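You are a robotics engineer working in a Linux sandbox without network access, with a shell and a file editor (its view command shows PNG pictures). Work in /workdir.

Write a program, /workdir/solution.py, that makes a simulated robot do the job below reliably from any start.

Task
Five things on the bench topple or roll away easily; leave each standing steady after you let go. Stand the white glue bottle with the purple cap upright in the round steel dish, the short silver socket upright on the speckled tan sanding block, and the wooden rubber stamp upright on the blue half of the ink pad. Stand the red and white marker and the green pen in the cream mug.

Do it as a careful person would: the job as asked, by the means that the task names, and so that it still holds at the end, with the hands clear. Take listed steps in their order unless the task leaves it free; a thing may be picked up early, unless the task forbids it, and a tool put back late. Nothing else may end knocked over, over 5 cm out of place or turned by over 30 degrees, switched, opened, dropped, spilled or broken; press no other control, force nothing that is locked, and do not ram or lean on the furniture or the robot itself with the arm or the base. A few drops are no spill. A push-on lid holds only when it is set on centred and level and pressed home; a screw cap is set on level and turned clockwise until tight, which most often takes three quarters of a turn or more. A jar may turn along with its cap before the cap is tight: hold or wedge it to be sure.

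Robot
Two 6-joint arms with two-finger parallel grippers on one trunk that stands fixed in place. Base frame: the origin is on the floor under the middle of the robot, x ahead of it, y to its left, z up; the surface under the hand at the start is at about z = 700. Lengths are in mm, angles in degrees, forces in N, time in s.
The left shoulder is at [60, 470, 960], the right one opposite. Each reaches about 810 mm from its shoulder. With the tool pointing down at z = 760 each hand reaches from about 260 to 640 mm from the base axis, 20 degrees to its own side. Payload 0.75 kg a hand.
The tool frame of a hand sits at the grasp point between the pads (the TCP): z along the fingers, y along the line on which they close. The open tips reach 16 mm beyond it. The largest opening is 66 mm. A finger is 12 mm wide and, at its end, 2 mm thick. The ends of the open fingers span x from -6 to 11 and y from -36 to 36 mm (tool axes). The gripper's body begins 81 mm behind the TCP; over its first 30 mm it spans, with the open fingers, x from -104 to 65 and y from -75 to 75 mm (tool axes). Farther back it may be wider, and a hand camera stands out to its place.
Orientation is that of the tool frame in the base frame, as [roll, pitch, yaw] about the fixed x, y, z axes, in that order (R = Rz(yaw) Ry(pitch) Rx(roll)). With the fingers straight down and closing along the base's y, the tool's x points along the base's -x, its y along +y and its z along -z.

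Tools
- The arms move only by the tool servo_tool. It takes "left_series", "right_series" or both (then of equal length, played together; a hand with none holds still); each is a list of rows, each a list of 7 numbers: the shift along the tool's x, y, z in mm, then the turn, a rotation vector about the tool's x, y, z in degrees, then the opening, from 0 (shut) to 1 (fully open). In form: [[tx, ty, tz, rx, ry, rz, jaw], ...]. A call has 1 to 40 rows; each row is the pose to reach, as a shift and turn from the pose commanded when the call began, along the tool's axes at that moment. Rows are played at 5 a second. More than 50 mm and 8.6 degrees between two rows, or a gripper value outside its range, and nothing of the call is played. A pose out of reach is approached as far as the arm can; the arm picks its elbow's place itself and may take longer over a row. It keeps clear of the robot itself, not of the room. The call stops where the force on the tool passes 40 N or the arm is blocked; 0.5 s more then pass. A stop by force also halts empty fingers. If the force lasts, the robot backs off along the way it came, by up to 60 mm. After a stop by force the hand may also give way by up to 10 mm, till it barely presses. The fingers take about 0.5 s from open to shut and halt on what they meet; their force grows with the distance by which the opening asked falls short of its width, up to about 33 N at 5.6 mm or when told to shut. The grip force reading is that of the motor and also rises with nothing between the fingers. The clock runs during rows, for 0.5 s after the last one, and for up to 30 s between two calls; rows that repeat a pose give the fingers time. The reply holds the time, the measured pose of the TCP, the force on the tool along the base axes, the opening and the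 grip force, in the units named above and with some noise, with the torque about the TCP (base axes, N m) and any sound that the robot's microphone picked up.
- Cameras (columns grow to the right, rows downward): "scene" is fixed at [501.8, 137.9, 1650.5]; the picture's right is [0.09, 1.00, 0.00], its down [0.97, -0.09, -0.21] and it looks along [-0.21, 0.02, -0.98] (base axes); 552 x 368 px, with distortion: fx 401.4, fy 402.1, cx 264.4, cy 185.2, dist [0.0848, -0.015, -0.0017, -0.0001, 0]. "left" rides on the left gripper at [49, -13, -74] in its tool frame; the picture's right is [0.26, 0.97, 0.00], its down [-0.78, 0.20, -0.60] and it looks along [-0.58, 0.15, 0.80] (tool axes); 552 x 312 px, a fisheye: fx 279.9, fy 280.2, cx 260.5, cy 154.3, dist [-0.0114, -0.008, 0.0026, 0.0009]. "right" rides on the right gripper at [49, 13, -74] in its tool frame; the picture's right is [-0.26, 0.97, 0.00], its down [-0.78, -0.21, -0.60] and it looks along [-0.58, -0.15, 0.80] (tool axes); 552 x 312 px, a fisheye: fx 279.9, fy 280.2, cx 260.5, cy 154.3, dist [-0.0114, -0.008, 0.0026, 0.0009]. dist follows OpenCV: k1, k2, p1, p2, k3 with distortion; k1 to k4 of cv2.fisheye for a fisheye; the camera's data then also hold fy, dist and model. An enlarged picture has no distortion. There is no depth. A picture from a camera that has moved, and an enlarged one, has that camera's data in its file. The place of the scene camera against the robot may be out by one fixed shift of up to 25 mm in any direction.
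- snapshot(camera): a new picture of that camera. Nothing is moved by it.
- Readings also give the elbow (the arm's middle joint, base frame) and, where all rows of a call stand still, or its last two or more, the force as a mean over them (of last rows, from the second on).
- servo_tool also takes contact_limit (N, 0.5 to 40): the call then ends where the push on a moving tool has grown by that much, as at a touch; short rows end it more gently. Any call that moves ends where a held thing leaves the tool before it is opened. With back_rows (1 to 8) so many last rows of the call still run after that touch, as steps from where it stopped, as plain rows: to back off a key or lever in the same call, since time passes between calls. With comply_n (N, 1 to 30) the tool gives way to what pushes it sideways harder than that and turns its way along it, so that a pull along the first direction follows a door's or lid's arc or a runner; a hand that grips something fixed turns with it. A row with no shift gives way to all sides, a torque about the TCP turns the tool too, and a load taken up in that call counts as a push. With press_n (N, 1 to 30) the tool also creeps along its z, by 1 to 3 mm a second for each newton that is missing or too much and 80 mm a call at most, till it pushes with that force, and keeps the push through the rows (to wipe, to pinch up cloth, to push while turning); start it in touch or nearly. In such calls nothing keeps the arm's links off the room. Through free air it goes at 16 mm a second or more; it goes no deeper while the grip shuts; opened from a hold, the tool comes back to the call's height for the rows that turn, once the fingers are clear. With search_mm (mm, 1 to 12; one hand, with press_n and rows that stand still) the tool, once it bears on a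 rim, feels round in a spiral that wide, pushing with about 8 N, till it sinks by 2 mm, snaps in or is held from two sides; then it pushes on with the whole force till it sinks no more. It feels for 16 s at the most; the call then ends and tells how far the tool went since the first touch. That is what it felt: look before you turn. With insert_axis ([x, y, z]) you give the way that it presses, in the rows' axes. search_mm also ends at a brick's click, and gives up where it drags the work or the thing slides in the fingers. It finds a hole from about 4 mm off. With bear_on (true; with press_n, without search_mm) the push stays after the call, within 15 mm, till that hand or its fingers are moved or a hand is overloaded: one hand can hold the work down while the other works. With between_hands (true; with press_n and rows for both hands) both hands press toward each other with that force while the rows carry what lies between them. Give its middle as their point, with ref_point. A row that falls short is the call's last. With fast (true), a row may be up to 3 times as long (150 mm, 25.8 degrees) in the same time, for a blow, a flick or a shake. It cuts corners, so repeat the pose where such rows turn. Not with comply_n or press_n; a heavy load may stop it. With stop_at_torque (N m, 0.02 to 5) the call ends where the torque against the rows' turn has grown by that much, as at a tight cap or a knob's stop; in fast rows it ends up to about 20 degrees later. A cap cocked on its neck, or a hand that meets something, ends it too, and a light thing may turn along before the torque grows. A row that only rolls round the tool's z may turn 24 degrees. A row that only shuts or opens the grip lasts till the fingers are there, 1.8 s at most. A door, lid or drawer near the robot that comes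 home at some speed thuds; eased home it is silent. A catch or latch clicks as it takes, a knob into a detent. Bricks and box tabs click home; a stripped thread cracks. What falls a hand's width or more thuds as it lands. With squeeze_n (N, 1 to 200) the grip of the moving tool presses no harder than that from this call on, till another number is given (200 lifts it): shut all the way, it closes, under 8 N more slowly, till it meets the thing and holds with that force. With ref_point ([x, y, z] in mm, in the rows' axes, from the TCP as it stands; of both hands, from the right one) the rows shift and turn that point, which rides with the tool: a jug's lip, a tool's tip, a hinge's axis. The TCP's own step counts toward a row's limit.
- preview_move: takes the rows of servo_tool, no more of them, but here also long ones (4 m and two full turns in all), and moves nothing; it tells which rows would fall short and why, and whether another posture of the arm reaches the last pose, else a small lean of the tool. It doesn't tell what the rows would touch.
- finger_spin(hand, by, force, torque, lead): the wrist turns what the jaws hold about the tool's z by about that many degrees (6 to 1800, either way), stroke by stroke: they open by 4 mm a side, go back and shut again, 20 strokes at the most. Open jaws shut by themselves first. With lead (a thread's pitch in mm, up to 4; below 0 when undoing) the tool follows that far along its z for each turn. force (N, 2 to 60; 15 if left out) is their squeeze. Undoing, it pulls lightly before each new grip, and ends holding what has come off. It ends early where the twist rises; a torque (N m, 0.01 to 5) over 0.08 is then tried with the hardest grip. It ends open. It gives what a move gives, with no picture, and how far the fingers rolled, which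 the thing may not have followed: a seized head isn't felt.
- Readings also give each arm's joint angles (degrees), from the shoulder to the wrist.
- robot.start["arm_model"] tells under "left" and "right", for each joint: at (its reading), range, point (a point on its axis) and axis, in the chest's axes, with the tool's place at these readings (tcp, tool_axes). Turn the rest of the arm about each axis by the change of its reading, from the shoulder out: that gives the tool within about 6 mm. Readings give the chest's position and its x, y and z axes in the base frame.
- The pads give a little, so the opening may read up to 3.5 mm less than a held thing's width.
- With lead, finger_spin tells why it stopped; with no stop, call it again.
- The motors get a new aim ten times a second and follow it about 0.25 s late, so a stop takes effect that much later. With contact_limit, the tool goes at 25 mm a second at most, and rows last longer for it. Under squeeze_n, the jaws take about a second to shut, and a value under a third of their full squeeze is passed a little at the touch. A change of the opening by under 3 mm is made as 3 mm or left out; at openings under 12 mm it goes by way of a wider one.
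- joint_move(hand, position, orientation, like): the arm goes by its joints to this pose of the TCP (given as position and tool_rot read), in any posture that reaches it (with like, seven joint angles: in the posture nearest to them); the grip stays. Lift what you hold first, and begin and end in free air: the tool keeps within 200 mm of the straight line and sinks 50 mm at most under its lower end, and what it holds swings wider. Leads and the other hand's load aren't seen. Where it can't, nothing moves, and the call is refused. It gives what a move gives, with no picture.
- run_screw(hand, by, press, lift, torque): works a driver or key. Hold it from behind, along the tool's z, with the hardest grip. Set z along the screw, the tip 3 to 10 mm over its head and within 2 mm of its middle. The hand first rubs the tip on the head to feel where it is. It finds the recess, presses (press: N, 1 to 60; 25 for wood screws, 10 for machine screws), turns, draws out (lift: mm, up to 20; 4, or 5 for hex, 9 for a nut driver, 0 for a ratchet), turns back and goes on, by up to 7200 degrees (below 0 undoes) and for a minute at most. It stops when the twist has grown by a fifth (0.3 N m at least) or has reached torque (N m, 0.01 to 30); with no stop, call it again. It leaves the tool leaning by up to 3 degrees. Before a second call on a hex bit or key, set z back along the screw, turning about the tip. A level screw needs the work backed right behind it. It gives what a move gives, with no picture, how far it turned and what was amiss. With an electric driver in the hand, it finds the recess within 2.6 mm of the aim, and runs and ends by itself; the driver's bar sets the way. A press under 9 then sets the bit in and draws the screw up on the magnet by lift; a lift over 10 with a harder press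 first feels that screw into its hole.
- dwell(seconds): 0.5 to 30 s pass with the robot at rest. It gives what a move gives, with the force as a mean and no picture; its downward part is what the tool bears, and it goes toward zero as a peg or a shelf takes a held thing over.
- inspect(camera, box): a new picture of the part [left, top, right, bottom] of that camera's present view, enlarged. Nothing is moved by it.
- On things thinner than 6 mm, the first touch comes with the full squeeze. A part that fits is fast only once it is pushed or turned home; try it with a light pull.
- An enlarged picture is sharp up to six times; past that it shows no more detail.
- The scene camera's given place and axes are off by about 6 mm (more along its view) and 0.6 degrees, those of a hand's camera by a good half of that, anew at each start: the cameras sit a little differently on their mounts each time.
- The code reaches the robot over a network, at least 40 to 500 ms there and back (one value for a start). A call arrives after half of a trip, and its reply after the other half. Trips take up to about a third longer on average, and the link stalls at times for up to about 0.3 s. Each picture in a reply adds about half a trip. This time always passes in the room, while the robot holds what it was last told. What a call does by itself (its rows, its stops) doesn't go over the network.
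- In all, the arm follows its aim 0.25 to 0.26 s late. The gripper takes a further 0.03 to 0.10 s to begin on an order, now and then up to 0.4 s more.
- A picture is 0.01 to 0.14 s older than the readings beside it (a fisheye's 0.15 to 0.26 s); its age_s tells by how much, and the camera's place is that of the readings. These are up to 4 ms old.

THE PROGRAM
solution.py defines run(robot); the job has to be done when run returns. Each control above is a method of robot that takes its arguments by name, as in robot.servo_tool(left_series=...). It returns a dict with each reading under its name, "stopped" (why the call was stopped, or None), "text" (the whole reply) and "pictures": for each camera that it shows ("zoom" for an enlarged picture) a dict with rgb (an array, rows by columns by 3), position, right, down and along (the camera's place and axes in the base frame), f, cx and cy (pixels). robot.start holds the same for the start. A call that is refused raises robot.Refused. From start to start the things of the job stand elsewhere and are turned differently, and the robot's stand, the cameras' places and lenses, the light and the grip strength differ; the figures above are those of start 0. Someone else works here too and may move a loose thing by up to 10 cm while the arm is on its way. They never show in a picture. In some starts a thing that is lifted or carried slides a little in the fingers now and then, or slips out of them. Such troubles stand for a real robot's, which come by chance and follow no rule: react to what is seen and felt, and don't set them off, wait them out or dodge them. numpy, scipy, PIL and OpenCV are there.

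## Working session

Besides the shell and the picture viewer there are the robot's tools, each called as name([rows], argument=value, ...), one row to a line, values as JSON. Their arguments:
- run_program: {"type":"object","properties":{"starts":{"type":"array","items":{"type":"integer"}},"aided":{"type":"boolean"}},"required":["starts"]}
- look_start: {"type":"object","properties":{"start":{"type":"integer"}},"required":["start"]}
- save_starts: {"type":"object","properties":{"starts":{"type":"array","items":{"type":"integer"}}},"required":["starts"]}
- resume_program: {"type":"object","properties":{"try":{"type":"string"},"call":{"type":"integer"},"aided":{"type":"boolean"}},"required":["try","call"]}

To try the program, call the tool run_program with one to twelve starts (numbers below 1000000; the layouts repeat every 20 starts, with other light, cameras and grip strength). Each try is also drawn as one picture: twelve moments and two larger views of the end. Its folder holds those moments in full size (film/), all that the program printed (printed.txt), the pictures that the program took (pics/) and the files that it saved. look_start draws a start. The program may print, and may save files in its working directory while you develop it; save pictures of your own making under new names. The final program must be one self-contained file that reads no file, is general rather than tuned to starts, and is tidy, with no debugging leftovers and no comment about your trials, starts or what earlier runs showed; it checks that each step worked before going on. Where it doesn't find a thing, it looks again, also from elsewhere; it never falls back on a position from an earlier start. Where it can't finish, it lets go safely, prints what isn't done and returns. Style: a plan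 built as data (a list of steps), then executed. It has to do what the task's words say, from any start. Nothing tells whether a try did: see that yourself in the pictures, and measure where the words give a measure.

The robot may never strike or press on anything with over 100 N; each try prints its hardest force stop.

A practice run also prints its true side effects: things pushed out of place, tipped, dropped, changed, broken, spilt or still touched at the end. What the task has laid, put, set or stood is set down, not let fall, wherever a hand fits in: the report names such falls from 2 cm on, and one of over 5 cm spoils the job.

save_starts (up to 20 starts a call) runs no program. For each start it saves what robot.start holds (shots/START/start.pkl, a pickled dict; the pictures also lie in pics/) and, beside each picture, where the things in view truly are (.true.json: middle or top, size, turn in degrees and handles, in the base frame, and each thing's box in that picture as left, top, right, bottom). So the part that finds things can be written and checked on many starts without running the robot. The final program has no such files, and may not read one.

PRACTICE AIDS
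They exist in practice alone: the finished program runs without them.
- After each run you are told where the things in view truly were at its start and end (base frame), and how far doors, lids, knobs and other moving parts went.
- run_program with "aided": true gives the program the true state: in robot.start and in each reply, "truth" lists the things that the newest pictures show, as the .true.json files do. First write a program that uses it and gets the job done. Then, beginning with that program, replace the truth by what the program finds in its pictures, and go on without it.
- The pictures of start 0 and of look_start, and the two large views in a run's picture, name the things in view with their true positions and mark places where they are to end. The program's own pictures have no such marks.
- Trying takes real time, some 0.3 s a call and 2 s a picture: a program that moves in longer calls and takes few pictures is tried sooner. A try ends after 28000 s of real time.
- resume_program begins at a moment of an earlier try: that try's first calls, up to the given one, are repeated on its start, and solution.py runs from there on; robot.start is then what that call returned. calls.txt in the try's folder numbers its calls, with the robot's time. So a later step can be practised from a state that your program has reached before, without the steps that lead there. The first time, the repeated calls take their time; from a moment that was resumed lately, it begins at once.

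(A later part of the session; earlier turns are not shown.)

```bash
cd /workdir && ls && cmp solution.py v/solution_032.py && echo same && wc -l src/*.py solution.py && cat build.sh
```

```text
build.sh
chk.py
dev
e1.py
e2.py
e3.py
e4.py
ev.sh
mont.py
pics
pm.sh
runs
shots
solution.py
src
start0
t1.py
t10.py
t100.py
t101.py
t102.py
t103.py
t104.py
t105.py
t11.py
t12.py
t13.py
t14.py
t15.py
t16.py
t17.py
t18.py
t19.py
t2.py
t20.py
t21.py
t22.py
t23.py
t24.py
t25.py
t26.py
t27.py
t28.py
t29.py
t3.py
t30.py
t31.py
t32.py
t33.py
t34.py
t35.py
t36.py
t37.py
t38.py
t39.py
t4.py
t40.py
t41.py
t42.py
t43.py
t44.py
t45.py
t46.py
t47.py
t48.py
t49.py
t5.py
t50.py
t51.py
t52.py
t53.py
t54.py
t55.py
t56.py
t57.py
t58.py
t59.py
t6.py
t60.py
t61.py
t62.py
t63.py
t64.py
t65.py
t66.py
t67.py
t68.py
t69.py
t7.py
t70.py
t71.py
t72.py
t73.py
t74.py
t75.py
t76.py
t77.py
t78.py
t79.py
t8.py
t80.py
t81.py
t82.py
t83.py
t84.py
t90.py
t91.py
t92.py
t93.py
t94.py
t95.py
t96.py
t97.py
t98.py
t99.py
tab.py
tr.sh
ts.sh
v
same
   105 src/a_base.py
    64 src/b_things.py
   230 src/c1_view.py
   207 src/c2_find.py
    68 src/d_kin.py
   308 src/e_arm.py
   316 src/f_bench.py
   262 src/g_plan.py
   245 src/h_job.py
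  1805 solution.py
  3610 total
#!/bin/sh
# ./build.sh [dev]
cd /workdir; cat src/*.py > solution.py; [ "$1" = dev ] && cat dev/tail.py >> solution.py; python3 -c "import ast;ast.parse(open('solution.py').read())"; wc -l solution.py
```

```bash
cd /workdir && cat src/f_bench.py
```

```text
# ------------------------------------------------------------------------------------- bench

PLATFORM = brick((0, 182), (-625, 625), (790, 835), 14.0)
SURE, FAINT = 0.5, 0.25     # the scores of a fit that proves a thing, and that speaks against it
MUG_INSIDE, MUG_RIM = 36.0, 95.0


def middle_of(name, pose):
    return carried(pose, np.array([[0, 0, KINDS[name].cloud[:, 2].max() / 2]]))[0]


def on_map(view, image):
    return view.from_above(image, BenchMap.LOW, BenchMap.SIZE, BENCH)


def patches(mask, least):
    """The connected parts of a mask that have more than some area, the largest first."""
    solid = cv2.morphologyEx(mask, cv2.MORPH_OPEN, np.ones((7, 7)))
    count, labels, stats, _ = cv2.connectedComponentsWithStats(solid)
    areas = stats[:, cv2.CC_STAT_AREA]
    return [np.uint8(labels == k) for k in sorted(range(1, count), key=lambda k: -areas[k]) if areas[k] > least]


def lid_of(view, pad):
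    """Points on the ink pad's open lid, which lies to the side where its thin dark rim shows."""
    lines = cv2.dilate(cv2.morphologyEx(view.shade("dark"), cv2.MORPH_TOPHAT, np.ones((15, 15))), np.ones((5, 5)))
    rim = np.vstack([grid(spaced(-52, 52, 4), [105], [12]), grid((-52, 52), spaced(45, 105, 4), [12])])
    side = max((pad, pad @ turn(z=180)), key=lambda pose: cv2.remap(
        lines, np.float32([view.project(carried(pose, rim))]), None, cv2.INTER_NEAREST).mean())
    return carried(side, brick((-54, 54), (37, 107), (6, 12)))


class Bench:
    """What is known of the bench: its grain, where the things are, and what else is in the way."""

    def __init__(self, robot, arms):
        self.robot, self.arms = robot, arms
        self.eye = camera_pose(robot.start["pictures"]["scene"])
        self.map = BenchMap()
        self.poses, self.false_alarms = {}, {}
        self.clutter, self.room = np.zeros((0, 3)), np.zeros(BenchMap.SIZE)
        self.leeway = 0                 # how far a hand that has no other way may nudge the mug
        self.top = self.beyond = None   # masks on the map: the bench top, and what is seen to lie off it
        self.first_view, self.first_poses = None, {}

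    def scene_view(self, about=None):
        """An enlarged view from the scene camera of all the bench, or of the part about a point."""
        plain = view_of(self.robot.start["pictures"]["scene"], self.eye)
        size = np.array(plain.rgb.shape[1::-1])
        tile = (size * 0.36).astype(int)
        if about is None:
            corners = grid((0, 0.5, 1), (0, 0.5, 1), [0])[:, :2] * (size - tile)
            corners = [c for c in corners
                       if plain.on_level(c + grid((0, 1), (0, 1), [0])[:, :2] * tile, BENCH)[:, 0].max() > 200]
        else:
            corners = [np.clip(plain.project(about) - tile / 2, 0, size - tile)]
        boxes = [np.r_[corner, corner + tile].astype(int).tolist() for corner in corners]
        view = stitched([self.robot.inspect(camera="scene", box=box)["pictures"]["zoom"] for box in boxes], self.eye)
        view.paint(view.open, PLATFORM - (20, 0, 0), 0)
        for arm in self.arms:
            arm.cover(view)
        return view

    def survey(self):
        """With the arms at rest, find every thing anew, and map the bench round them."""
        view = self.scene_view()
        if self.first_view is None:
            self.outline(view)
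            for name in KINDS:
                self.locate(view, name)
            self.scale(view)
        self.outline(view)
        for name in KINDS:
            self.locate(view, name)
        if self.first_view is None:
            self.first_view, self.first_poses = view, dict(self.poses)
        self.locate_toppled(view)
        self.take_stock(view)

    def bare(self, view, names, margin):
        """The open pixels of a view that some things, each with a margin, don't cover."""
        mask = view.open.copy()
        for name in names:
            for _, points in KINDS[name].parts:
                view.paint(mask, carried(self.poses[name], points), 0, margin)
        return mask

    def outline(self, view):
        """Note how far the bench top reaches."""
        grey = np.uint8(blur(view.shade("cream"), 3.0) < 0.6) & view.open
        view.paint(grey, PLATFORM, 0, 8.0)
        seen = np.uint8(BenchMap.grain(view, grey, BenchMap.LOW, BenchMap.SIZE)[1])
        plain = sum(patches(seen, 9000) or [np.ones_like(seen)])
        self.top = cv2.fillConvexPoly(np.zeros_like(seen), cv2.convexHull(cv2.findNonZero(plain)), 1)
        self.beyond = on_map(view, cv2.erode(view.open, np.ones((41, 41)))) > cv2.dilate(self.top, np.ones((61, 61)))

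    def scale(self, view):
        """Raise or lower the scene camera till the dish and the ink pad come out at their sizes."""
        def moved(pose, lift):
            return shift(*(pose[:2, 3] - self.eye[:2, 3]) * lift / (self.eye[2, 3] - BENCH)) @ pose

        lifts, scores = np.arange(-42.0, 43, 6), []
        for lift in lifts:
            view.pose = shift(z=lift) @ self.eye
            scores.append(sum(refit(view, view.open, KINDS[name], moved(self.poses[name], lift)).score
                              for name in ("dish", "pad") if name in self.poses))
        lift = np.average(lifts, weights=np.exp((np.array(scores) - np.max(scores)) / 0.03))
        self.poses = {name: moved(pose, lift) for name, pose in self.poses.items()}
        self.eye = view.pose = shift(z=lift) @ self.eye

    def take_stock(self, view):
        """Note the free room on the bench top, and take whatever else is on it for an obstacle."""
        free = self.top & sum(patches(self.map.add(view, self.bare(view, self.poses, 6.0)), 1500))
        bare = self.bare(view, self.poses, 22.0)    # clear of the things' shadows too
        self.room = cv2.distanceTransform(free, cv2.DIST_L2, 5)
        stuff = self.top & on_map(view, bare) & (1 - cv2.dilate(free, np.ones((11, 11))))
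        thick = cv2.distanceTransform(stuff, cv2.DIST_L2, 5)[::6, ::6]
        spots = np.argwhere(thick > 3)
        lid = lid_of(view, self.poses["pad"]) if "pad" in self.poses else np.zeros((1, 3))
        clutter = [lid, np.c_[BenchMap.LOW + 6 * spots, BENCH + np.minimum(4 * thick[tuple(spots.T)], 35)]]
        white = np.uint8(on_map(view, view.shade("white") * bare) > 0.4) & self.top & (1 - free)
        for patch in patches(cv2.morphologyEx(white, cv2.MORPH_CLOSE, np.ones((15, 15))), 1200):
            nearest = min(BenchMap.LOW + np.argwhere(patch)[::5] - self.eye[:2, 3], key=np.linalg.norm)
            foot = self.eye[:2, 3] + nearest * (1 + 35 / max(np.linalg.norm(nearest), 1))
            if np.linalg.norm(foot - lid.mean(0)[:2]) > 105:    # no glare on the lid, so a tall spray bottle
                clutter.append(lathed((52, 0), (52, 275), (1, 275)) + (*foot, BENCH))
        self.clutter = np.vstack(clutter)

    def usable(self, view, name):
        """The pixels of a view where neither the robot nor another thing may hide this thing."""
        mask = self.bare(view, self.poses.keys() - {name, "dish", "pad", dict(PLAN).get(name)}, 1.5)
        if dict(PLAN).get(name) == "mug" and "mug" in self.poses:
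            wall = np.zeros_like(mask)
            view.paint(wall, carried(self.poses["mug"], KINDS["mug"].parts[0][1]), 1)
            view.paint(wall, carried(self.poses["mug"], circle(MUG_INSIDE, MUG_RIM, 24)), 0)
            mask &= 1 - wall
        return mask

    def seated(self, view, name, pose):
        """A pose seen as if on the bench, raised along the line of sight onto what lies under it."""
        kind = KINDS[name]
        key = carried(pose, kind.parts[0][1]).mean(0)

        def raised(height):
            return shift(*view.on_level(view.project(key), key[2] + height) - key) @ pose

        if not kind.stands and "mug" in self.poses:
            mouth = np.zeros_like(view.open)
            view.paint(mouth, carried(self.poses["mug"], circle(MUG_INSIDE + 3, MUG_RIM, 24)), 1)
            if refit(view, mouth & view.open, kind, pose).score > FAINT:     # it hides the mug, so it lies across it
                return raised(MUG_RIM)
        for support in self.poses.keys() & ({"dish", "block", "pad"} if kind.grips else ()):
            seat = raised(KINDS[support].seat)
            outline = cv2.convexHull(np.float32(carried(self.poses[support], KINDS[support].cloud)[:, :2]))
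            if cv2.pointPolygonTest(outline, middle_of(name, seat)[:2], False) > 0:
                return seat
        return pose

    def credit(self, view, usable, name, fit):
        """How far a fit is to be trusted: less if it is partly hidden or doesn't stand free, and not at
        all if it lies off the bench, or on something that was there while the thing was elsewhere."""
        kind, middle = KINDS[name], middle_of(name, fit.pose)
        if self.beyond[tuple(np.clip(middle[:2] - BenchMap.LOW, 0, BenchMap.SIZE - 1).astype(int))]:
            return 0.0
        if (name in self.first_poses and np.linalg.norm(middle - middle_of(name, self.first_poses[name])) > 45
                and refit(self.first_view, self.first_view.open, kind, fit.pose).score > 0.75 * fit.score):
            return 0.0
        if name == "socket":
            corner = view.on_level(view.project(middle), BENCH)[:2] - 40
            plain = BenchMap.grain(view, usable, corner, (81, 81))[1][tuple(np.int32(circle(26, 0, 40) + 40).T[:2])]
            return fit.shown * (0.8 if fit.pose[2, 3] > BENCH + 20 else 0.45 + 0.35 * plain.mean())
        return min(1, 0.55 + fit.shown / 2) * (1 - 1.5 * spill(view, usable, kind, fit.pose) if kind.grips else 1)

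    def spot(self, view, usable, name):
        """The best fit of a thing anywhere in a view: on the bench, on another thing or in the mug."""
        kind = KINDS[name]
        fits = [refit(view, usable, kind, self.seated(view, name, fit.pose)) for fit in search(view, usable, kind)]
        fits = [Sighting(fit.pose, fit.score * self.credit(view, usable, name, fit), fit.shown)
                for fit in fits if fit.score > FAINT]
        if not kind.stands and "mug" in self.poses:
            fit = best_of(best_near(view, usable, kind, pose, 1.2) for pose in stances(name, self.poses["mug"]))
            fits.append(Sighting(fit.pose, 1.7 * fit.score, fit.shown))     # the mug shades and crowds it
        return best_of(fits)

    def locate(self, view, name):
        """Renew a thing's pose from a view. One that isn't where it was, and isn't found, is forgotten."""
        usable, near = self.usable(view, name), NOTHING
        if name in self.poses:
            near = refit(view, usable, KINDS[name], self.poses[name])
            if near.score > 0.62 and np.linalg.norm(twist(self.poses[name], near.pose)[:3]) < 8:
                self.poses[name] = near.pose
                return
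        far = self.spot(view, usable, name)
        if far.score > max(near.score + 0.03, 0.45):
            self.poses[name] = far.pose
        elif near.score > FAINT + 0.1:
            self.poses[name] = near.pose
        elif near.shown > 0.4 and not self.is_done(name, "mug"):    # seen end on, a pen shows next to nothing
            self.poses.pop(name, None)

    def locate_toppled(self, view):
        """Find the socket if it has fallen over: on its head, its disc has a hole; if it shows no disc,
        it is sought on its side where the bench has changed."""
        kind, usable = KINDS["socket"], self.bare(view, self.poses.keys() - {"socket", "block", "pad"}, 3.0)
        disc = refit(view, usable, kind, self.poses["socket"]) if "socket" in self.poses else NOTHING
        if disc.score > 0.7:
            middle = middle_of("socket", disc.pose)
            if disc.shown > 0.9 and mottle(view, middle) > 0.5:
                self.poses["socket"] = shift(*view.on_level(view.project(middle), middle[2] + 14)) @ turn(x=180)
            return
        level = BenchMap.LOW, BenchMap.SIZE, BENCH + 12
        now, before = (blur(np.log(each.from_above(each.rgb, *level) + np.float32(20)), 1.0)
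                       for each in (view, self.first_view))
        change = blur(np.abs(now - before).max(2) * view.from_above(usable, *level) * self.top, 4.0)
        fits = []
        for top in summits(change, 25, 0.18, count=40):
            guess = shift(*BenchMap.LOW + top, BENCH) @ kind.lying[0]
            fit = toppled(view, usable, self.seated(view, "socket", guess))
            fits.append(replace(fit, score=fit.score * ramp(change[tuple(top)], 0.1, 0.35)))
        if best_of(fits).score > max(0.42, disc.score):
            self.poses["socket"] = toppled(view, usable, best_of(fits).pose).pose

    def verdict(self, view, name):
        """Whether a view shows a thing where it is believed to be; None if it can't tell."""
        kind, pose = KINDS[name], self.poses[name]
        if kind.rings and pose[2, 2] < 0.9:
            return True     # fallen over, it shows a hand too little, so the grip will have to tell
        points = carried(pose, kind.parts[0][1])
        slant = (view.pose[2, 3] - points[:, 2].mean()) / np.linalg.norm(points.mean(0) - view.pose[:3, 3])
        if view.depth(points).min() < 30 or slant < (0.45 if kind.rings else 0.15):
            return None
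        fit = refit(view, self.usable(view, name), kind, pose)
        if fit.shown < (0.35 if kind.grips else 0.09):
            return None
        score = fit.score / min(1, 2 * fit.shown)
        away = np.linalg.norm(middle_of(name, fit.pose) - middle_of(name, pose))
        if name == "socket" and score < SURE and view.depth(points).mean() < 135:
            return None     # in the hand's shadow it takes on the grey of the bench
        if score < FAINT or (score > SURE and away > (9 if fit.shown > 0.7 else 12)):
            return False
        if fit.shown > 0.8 and score > 0.65 and view.depth(points).mean() < 300:
            self.poses[name] = fit.pose
        return True if score > SURE and (fit.shown > 0.35 or away < 5) else None

    def trace(self, view, name, least):
        """Take a thing to be where a view shows it best, if that is close by; give how far it has moved."""
        fit = self.spot(view, self.usable(view, name), name)
        away = np.linalg.norm(middle_of(name, fit.pose) - middle_of(name, self.poses[name]))
        if fit.score < least or away > 140:
            return None
        self.poses[name] = fit.pose
        return away

    def glance(self, arm, name):
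        """Look from a hand, and from above if need be; tell whether a thing is still in its place."""
        view = arm.look(self.map)
        here = view and self.verdict(view, name)
        if here:
            return True
        middle = middle_of(name, self.poses[name])
        above = self.scene_view(middle)
        from_above = self.verdict(above, name)
        if from_above or np.linalg.norm(self.false_alarms.get(name, 0) - middle) < 5:
            return True
        gone = here is False or from_above is False
        for each in filter(None, (above, view)):
            away = self.trace(each, name, SURE if gone else 0.65)
            if away is not None:
                return away < 9
        if gone:
            self.false_alarms[name] = middle
            del self.poses[name]
        return not gone

    def review(self, point, but):
        """Look from above at the other things about a point; tell whether none is seen to have moved."""
        view = self.scene_view(point)
        doubtful = [name for name in self.poses
                    if name != but and not self.is_done(name, "mug") and self.verdict(view, name) is False]
        return max([self.trace(view, name, SURE) or 0 for name in doubtful], default=0) < 12

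    def obstacles(self, arm, without=()):
        """A tree of points on all that an arm has to keep off, but for some things."""
        parked = brick((0, 125), np.array([150, 420]) * -arm.sign, (1055, 1300), 25.0)
        slim = 1 - self.leeway / MUG_INSIDE * (1 - UP)
        clouds = [carried(pose, KINDS[name].cloud * (slim if name == "mug" else 1))
                  for name, pose in self.poses.items() if name not in without]
        robot = carried(arm.base(arm.error), np.vstack([PLATFORM, parked]))
        return cKDTree(np.vstack(clouds + [robot, self.clutter]))

    def is_done(self, name, where):
        """Whether a thing was last seen standing wholly on its place."""
        if name not in self.poses or where not in self.poses:
            return False
        pose = np.linalg.inv(self.poses[where]) @ self.poses[name]
        if where == "mug":
            return abs(pose[2, 2]) > 0.5 and np.linalg.norm(middle_of(name, pose)[:2]) < MUG_INSIDE
        cloud = KINDS[name].cloud
        foot = np.abs(carried(pose, cloud[cloud[:, 2] < 1])[:, :2])
        inside = {"dish": np.hypot(*foot.T) < 62, "block": foot < (55, 31), "pad": foot < (50, 31)}[where].all()
        return inside and pose[2, 2] > 0.99 and abs(pose[2, 3] - KINDS[where].seat) < 7


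def stances(name, mug):
    """Poses of a pen that stands in the mug on one end or the other: leaning on the rim, or upright."""
    radius, length = KINDS[name].width / 2, KINDS[name].cloud[:, 2].max()
    reach, floor = MUG_INSIDE - radius - 1, KINDS["mug"].seat
    feet = grid(*[range(-24, 25, 8)] * 2, [floor]) if name == "marker" else ()     # its ends are flat
    poses = [shift(*foot) for foot in feet if np.hypot(*foot[:2]) < reach]
    for x, y in reach * np.array([(-1, 0), (-0.6, 0.8), (-0.6, -0.8), (-0.35, 0)]):
        lean = np.degrees([np.arctan2(-y, reach - x), np.arctan2(np.hypot(reach - x, y), MUG_RIM - floor)])
        leaning = shift(x, y, floor + radius / 2) @ turn(z=lean[0]) @ turn(y=lean[1])
        poses += [turn(z=angle) @ leaning for angle in range(0, 360, 15)]
    return [shift(*mug[:3, 3]) @ pose @ end for pose in poses for end in (np.eye(4), shift(z=length) @ turn(x=180))]
```

```bash
cd /workdir && cat src/h_job.py && cat t105.py && cat v/stray.txt | awk '$3=="s"' | sort -k5 -n -r | head -40
```

```text
# --------------------------------------------------------------------------------------- job

def travel(bench, arm, end):
    for leg in route(arm, bench.obstacles(arm), end):
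        arm.follow(leg, 28.0 if arm.held else 40.0)


def look_at(bench, arm, point):
    """A view of the bench about a point, from high over it and past the fingers; None if none can be had."""
    poses = np.array([shift(*point, BENCH) @ turn(z=yaw) @ turn(y=-tilt) @ DOWN @ shift(56, -15 * arm.sign, -275)
                      for yaw in range(0, 360, 30) for tilt in (-15, 0, 15, 30)])
    costs = posture_cost(arm, poses) + 5 * (1 + poses[:, 2, 2])
    for pose in poses[np.argsort(costs)[:min(np.isfinite(costs).sum(), 5)]]:
        try:
            travel(bench, arm, pose)
        except Setback:
            continue
        view = arm.look(bench.map)
        if view:
            return view
    return None


def seek(bench, name, where):
    """Look from the hands for a thing or its place, if the scene camera doesn't show them."""
    def missing():
        return [each for each in (where, name) if each not in bench.poses]

    first = bench.poses.get(where, shift(400, 0))[:2, 3]
    known = cKDTree([first] + [pose[:2, 3] for pose in bench.poses.values()])
    points = BenchMap.LOW + np.argwhere(bench.top[140:500:150, 150::200]) * (150, 200) + (140, 150)
    points = sorted([first, *points[known.query(points)[0] < 220]], key=lambda point: np.linalg.norm(point - first))
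    for arm in sorted(bench.arms, key=lambda arm: -arm.sign * first[1]):
        for point in points:
            view = missing() and arm.sign * point[1] >= 0 and look_at(bench, arm, point)
            for each in missing() if view else ():
                bench.locate(view, each)
        withdraw(bench, arm)
    if missing():
        raise Setback(f"can't find the {' or the '.join(missing())}")


def pick(bench, name, move):
    """Come up to a thing, looking on the way, and take it."""
    arm, kind = move.arm, KINDS[name]
    first = bench.poses[name]
    grasp = first @ np.linalg.inv(move.hold)

    def target(back):
        now = bench.poses[name]
        change = shift(*(now - first)[:3, 3]) if first[2, 2] > 0.9 else now @ np.linalg.inv(first)
        return change @ grasp @ shift(z=-back)

    def check(others=False):
        if not bench.glance(arm, name):
            raise Setback(f"the {name} isn't where it was")
        if others and not bench.review(arm.pose[:3, 3], but=name):
            raise Setback("something else isn't where it was")

    if arm.last_seen is None and not look_at(bench, arm, (min(first[0, 3], 420), first[1, 3])):
        raise Setback("the hand's camera can't make out the bench")
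    arm.set_fingers(move.opening, 30.0)
    travel(bench, arm, target(APPROACH))
    check(others=True)
    arm.settle(target(50.0), 4.0)
    check(others=True)
    arm.settle(target(22.0), 3.0)
    check()
    if kind.stands:
        arm.settle(target(0.0), 2.2)
        check()
    else:
        arm.settle(shift(z=7) @ target(0.0), 2.5)
        check()
        arm.touch_down(target(0.0), 5.0)
    arm.set_fingers(max(kind.width - 9, 0), 5.0)
    arm.set_fingers(0.0, 30.0)
    if not -6 < arm.gap - kind.width < 5:
        raise Setback(f"the fingers closed to {arm.gap:.0f} mm, not on the {name}")
    hold = np.linalg.inv(arm.pose) @ bench.poses.pop(name)
    grip = min(carried(hold, np.outer(kind.grips, UP)), key=np.linalg.norm)
    arm.held, arm.hold, arm.may_swing = name, shift(y=-grip[1]) @ hold, first[2, 2] < 0.9


def lift_off(bench, arm):
    """Raise the held thing a little; tell whether it still sits in the fingers as it did."""
    before = arm.hold
    arm.glide(shift(z=14) @ arm.pose, free=False)
    arm.look(bench.map)
    bench.review(arm.pose[:3, 3], but=arm.held)
    return np.linalg.norm(middle_of(arm.held, arm.hold) - middle_of(arm.held, before)) < 7


def let_go(bench, arm, goal):
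    """Open the fingers from a thing that has come down at about its goal, and draw back."""
    name = arm.held
    bench.poses[name], arm.held = shift(*(arm.pose @ arm.hold - goal)[:2, 3]) @ goal, None
    arm.opening = KINDS[name].width + 3
    arm.set_fingers(release_gap(name), 4.0)
    arm.glide(arm.pose @ shift(z=-APPROACH), free=False)


def tip_up(bench, arm, move):
    """Tip the held thing up on the bench, with a grip so light that it can pivot, and let go."""
    way = shift(z=-3) @ arm.pose @ np.linalg.inv(move.way[0]) @ move.way[1:]   # low, so that its foot stays put
    arm.squeeze, arm.hold = LIGHT_SQUEEZE, np.linalg.inv(move.way[-1]) @ move.goal
    try:
        arm.set_fingers(0.0, 30.0)
        arm.follow(arm.joints_for(way), 9.0, free=False)
        let_go(bench, arm, move.goal)
    finally:
        arm.squeeze, arm.held = FULL_SQUEEZE, None


def put(bench, arm, where, goal):
    """Carry the held thing to a goal and let go of it there; False if that has to be planned anew."""
    start, hold = bench.poses[where] if where else np.eye(4), arm.hold

    def target(lift):
        change = (bench.poses[where] - start)[:3, 3] if where else np.zeros(3)
        return shift(*change + lift * UP) @ goal @ np.linalg.inv(arm.hold)

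    def as_planned():
        in_place = bench.glance(arm, where) if where else arm.look(bench.map) or True
        return in_place and np.linalg.norm(twist(hold, arm.hold)[3:]) < 10

    hover = hover_height(where)
    travel(bench, arm, target(hover))
    if not (as_planned() and bench.review(arm.pose[:3, 3], but=where)):
        return False
    for lift in sorted({hover - 10, 26.0}, reverse=True):
        arm.settle(target(lift), 3.0)
        if not as_planned():
            arm.glide(shift(z=hover - lift) @ arm.pose)
            return False
    height = arm.touch_down(target(0.0), {"mug": 5.0, None: 35.0}.get(where, 9.0))
    if where and (where != "mug" if height is None else height > 23):
        arm.glide(target(hover))
        return False
    let_go(bench, arm, goal)
    return True


def deliver(bench, arm, where, origin):
    """Bring the held thing to its place. Follow that if it has been moved, unless it holds another thing."""
    for _ in range(1 if any(bench.is_done(name, where) for name, place in PLAN if place == where) else 4):
        if where not in bench.poses:
            travel(bench, arm, shift(z=40) @ origin)
            bench.locate(bench.scene_view(), where)
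        if where not in bench.poses:
            break
        goal = best_goal(bench, arm, arm.held, where, arm.hold[None], np.zeros(1))[2]
        if goal is None:
            break
        if put(bench, arm, where, goal):
            return
    raise Setback(f"the {where} or the {arm.held} isn't where it was")


def put_aside(bench, arm, origin):
    """Set the held thing down on a free spot near its origin: upright, or as it lay, or else as it hangs."""
    name, hanging = arm.held, DOWN @ arm.hold
    hanging = shift(*-middle_of(name, hanging)[:2], -carried(hanging, KINDS[name].cloud)[:, 2].min()) @ hanging
    for rest in KINDS[name].rests[0], rest_of(name, origin), hanging:
        for frames in free_spots(bench, name, middle_of(name, origin)[:2]):
            cost, _, goal = best_goal(bench, arm, name, None, arm.hold[None], np.zeros(1), frames @ rest)
            try:
                if cost < 3:
                    put(bench, arm, None, goal)
            except Setback as setback:
                print(f"setting it aside: {setback}")
            if not arm.held:
                return


def withdraw(bench, arm):
    """Bring an arm back to its rest, out of the scene camera's view."""
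    for _ in range(4):
        try:
            if arm.opening < arm.gap + 1 and not arm.held:
                arm.set_fingers(min(arm.gap + 20, FULL_GAP), 6.0)
            if clearance(arm, bench.obstacles(arm), arm.joints, arm.opening) < 10:
                arm.glide(arm.pose @ shift(z=-60), free=False)
            travel(bench, arm, arm.true_pose(inverse(arm.shoulder, arm.rest), arm.error))
            arm.go_to_rest()
            return
        except (Setback, arm.robot.Refused) as setback:
            print(f"withdrawing the {arm.side} arm: {setback}")


def attempt(bench, name, where, fussy):
    """One go at a step. Whatever happens, it ends with empty hands at rest."""
    if name not in bench.poses or where not in bench.poses:
        seek(bench, name, where)
        if bench.is_done(name, where):
            return
    if not fussy:
        bench.clutter = bench.clutter[bench.clutter[:, 2] > BENCH + 13]     # the fingers may brush flat things
    move, where = plan_move(bench, name, where)
    arm, origin = move.arm, bench.poses[name]
    try:
        pick(bench, name, move)
        if move.way is not None:
            tip_up(bench, arm, move)
        elif not lift_off(bench, arm) and fussy and origin[2, 2] > 0.9:
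            arm.touch_down(origin @ np.linalg.inv(arm.hold), 9.0)
            let_go(bench, arm, origin)
            raise Setback(f"the {name} slid in the fingers, and was set down again")
        elif where:
            deliver(bench, arm, where, origin @ np.linalg.inv(arm.hold))
        else:
            put(bench, arm, None, move.goal)
    finally:
        for _ in range(2):      # from its rest, an arm has more ways to put a thing down
            if arm.held:
                put_aside(bench, arm, origin)
            bench.poses.setdefault(name, origin)
            withdraw(bench, arm)
            if not arm.held:
                break
    if where == "mug":
        del bench.poses[name]   # it falls against the rim, and counts only once it is seen there


def run(robot):
    arms = [Arm(robot, side) for side in ("left", "right")]
    for arm in sorted(arms, key=lambda arm: -abs(arm.reading[1, 3])):
        arm.go_to_rest()
    bench = Bench(robot, arms)
    tries = dict.fromkeys(PLAN, 0)
    while True:
        bench.survey()
        open_steps = [step for step in PLAN if not bench.is_done(*step)]
        step = min(open_steps, key=lambda step: tries[step] // 3, default=None)     # one that is stuck waits
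        if step is None or tries[step] >= TRIES_PER_STEP or any(arm.held for arm in arms):
            break
        tries[step] += 1 if all(name in bench.poses for name in step) else 3
        try:
            attempt(bench, *step, fussy=tries[step] < 4)
        except (Setback, robot.Refused) as setback:
            print(f"{step[0]} to {step[1]}: {setback}")
    for name, where in open_steps:
        print(f"not done: the {name} isn't standing on or in the {where}")
    if not open_steps:
        print("done: all five things stand in their places")
exec(open('dev/rp.py').read())
def stray(B,view):
    cream=np.uint8(view.shade("cream")>0.5)&B.bare(view,B.poses,8.0)
    cream=cv2.erode(cream,np.ones((5,5)))
    px=np.argwhere(cream[::3,::3])[:,::-1]*3.
    g=np.clip(view.on_level(px,BENCH)[:,:2]-BenchMap.LOW,0,BenchMap.SIZE-1).astype(int)
    return (B.room[tuple(g.T)]>5).sum()*(3*(view.pose[2,3]-BENCH)/view.f)**2
def views(run):
    B=first_bench(run); L=load(run); st=None
    for n,(c,k,o) in enumerate(L):
        if c!='inspect': st=None if c!='start' else st; continue
        if k['camera']!='scene':
            st=o.get('state')
            if not st: continue
            v=view_of(pic(L,n),st['pose']@st['lens'])
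            for side in (-1,1): v.paint(v.open,carried(st['pose'],finger(st['gap'],side)),0,2.0)
        elif st: v=stitched([pic(L,n)],B.eye)
        else: continue
        if st['held']:
            for _,pts in KINDS[st['held']].parts: v.paint(v.open,carried(st['pose']@st['hold'],pts),0,5.0)
        B.poses=st['poses']; yield B,L,n,k['camera'],st,v
if __name__=='__main__':
    run=sys.argv[1]; mug=None; out=[]
    for B,L,n,cam,st,v in views(run):
        for m in range(n,max(n-3,0),-1):
            t=truth(L[m][2].get('truth',[])).get('mug')
            if t: mug=t[0]; break
        if 'mug' not in st['poses']: continue
        off=-1 if mug is None else np.linalg.norm((mug-st['poses']['mug'][:3,3])[:2])
        print(run,n,cam[0],st['held'],round(stray(B,v)),round(off),round(st['pose'][2,3]),flush=True)
019_start15 59 s stamp 3990 80 758
031_start103 17 s None 3744 70 781
019_start15 54 s stamp 2765 80 736
022_start73 77 s socket 2459 -1 736
022_start73 68 s None 2395 -1 774
019_start15 42 s None 2157 80 775
020_start53 68 s None 1885 47 771
020_start53 77 s socket 1774 47 736
020_start53 85 s socket 1724 47 784
033_start113 79 s None 977 90 724
033_start113 84 s socket 902 90 738
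021_start56 65 s bottle 742 11 918
033_start113 74 s None 448 90 771
022_start73 245 s pen 298 -1 756
022_start73 180 s marker 284 -1 731
022_start73 226 s None 259 -1 767
022_start73 231 s None 254 -1 725
022_start73 241 s pen 253 -1 732
022_start73 134 s stamp 240 -1 812
022_start73 167 s None 199 -1 765
022_start73 85 s socket 105 -1 790
022_start74 30 s bottle 92 -1 918
022_start68 133 s stamp 62 -1 777
030_start96 100 s None 38 5 773
030_start96 77 s None 33 6 727
022_start68 124 s None 31 -1 813
030_start96 71 s None 27 5 744
021_start64 120 s None 17 5 813
030_start96 68 s None 16 5 768
030_start96 67 s None 11 5 768
030_start96 220 s socket 11 6 740
026_start82 125 s stamp 7 -1 779
030_start96 107 s None 5 5 725
026_start78 71 s None 5 -1 724
021_start63 79 s socket 5 27 740
033_start113 92 s socket 0 90 789
033_start113 71 s None 0 90 816
033_start113 33 s bottle 0 6 924
033_start113 28 s bottle 0 6 866
033_start113 19 s None 0 6 892
```

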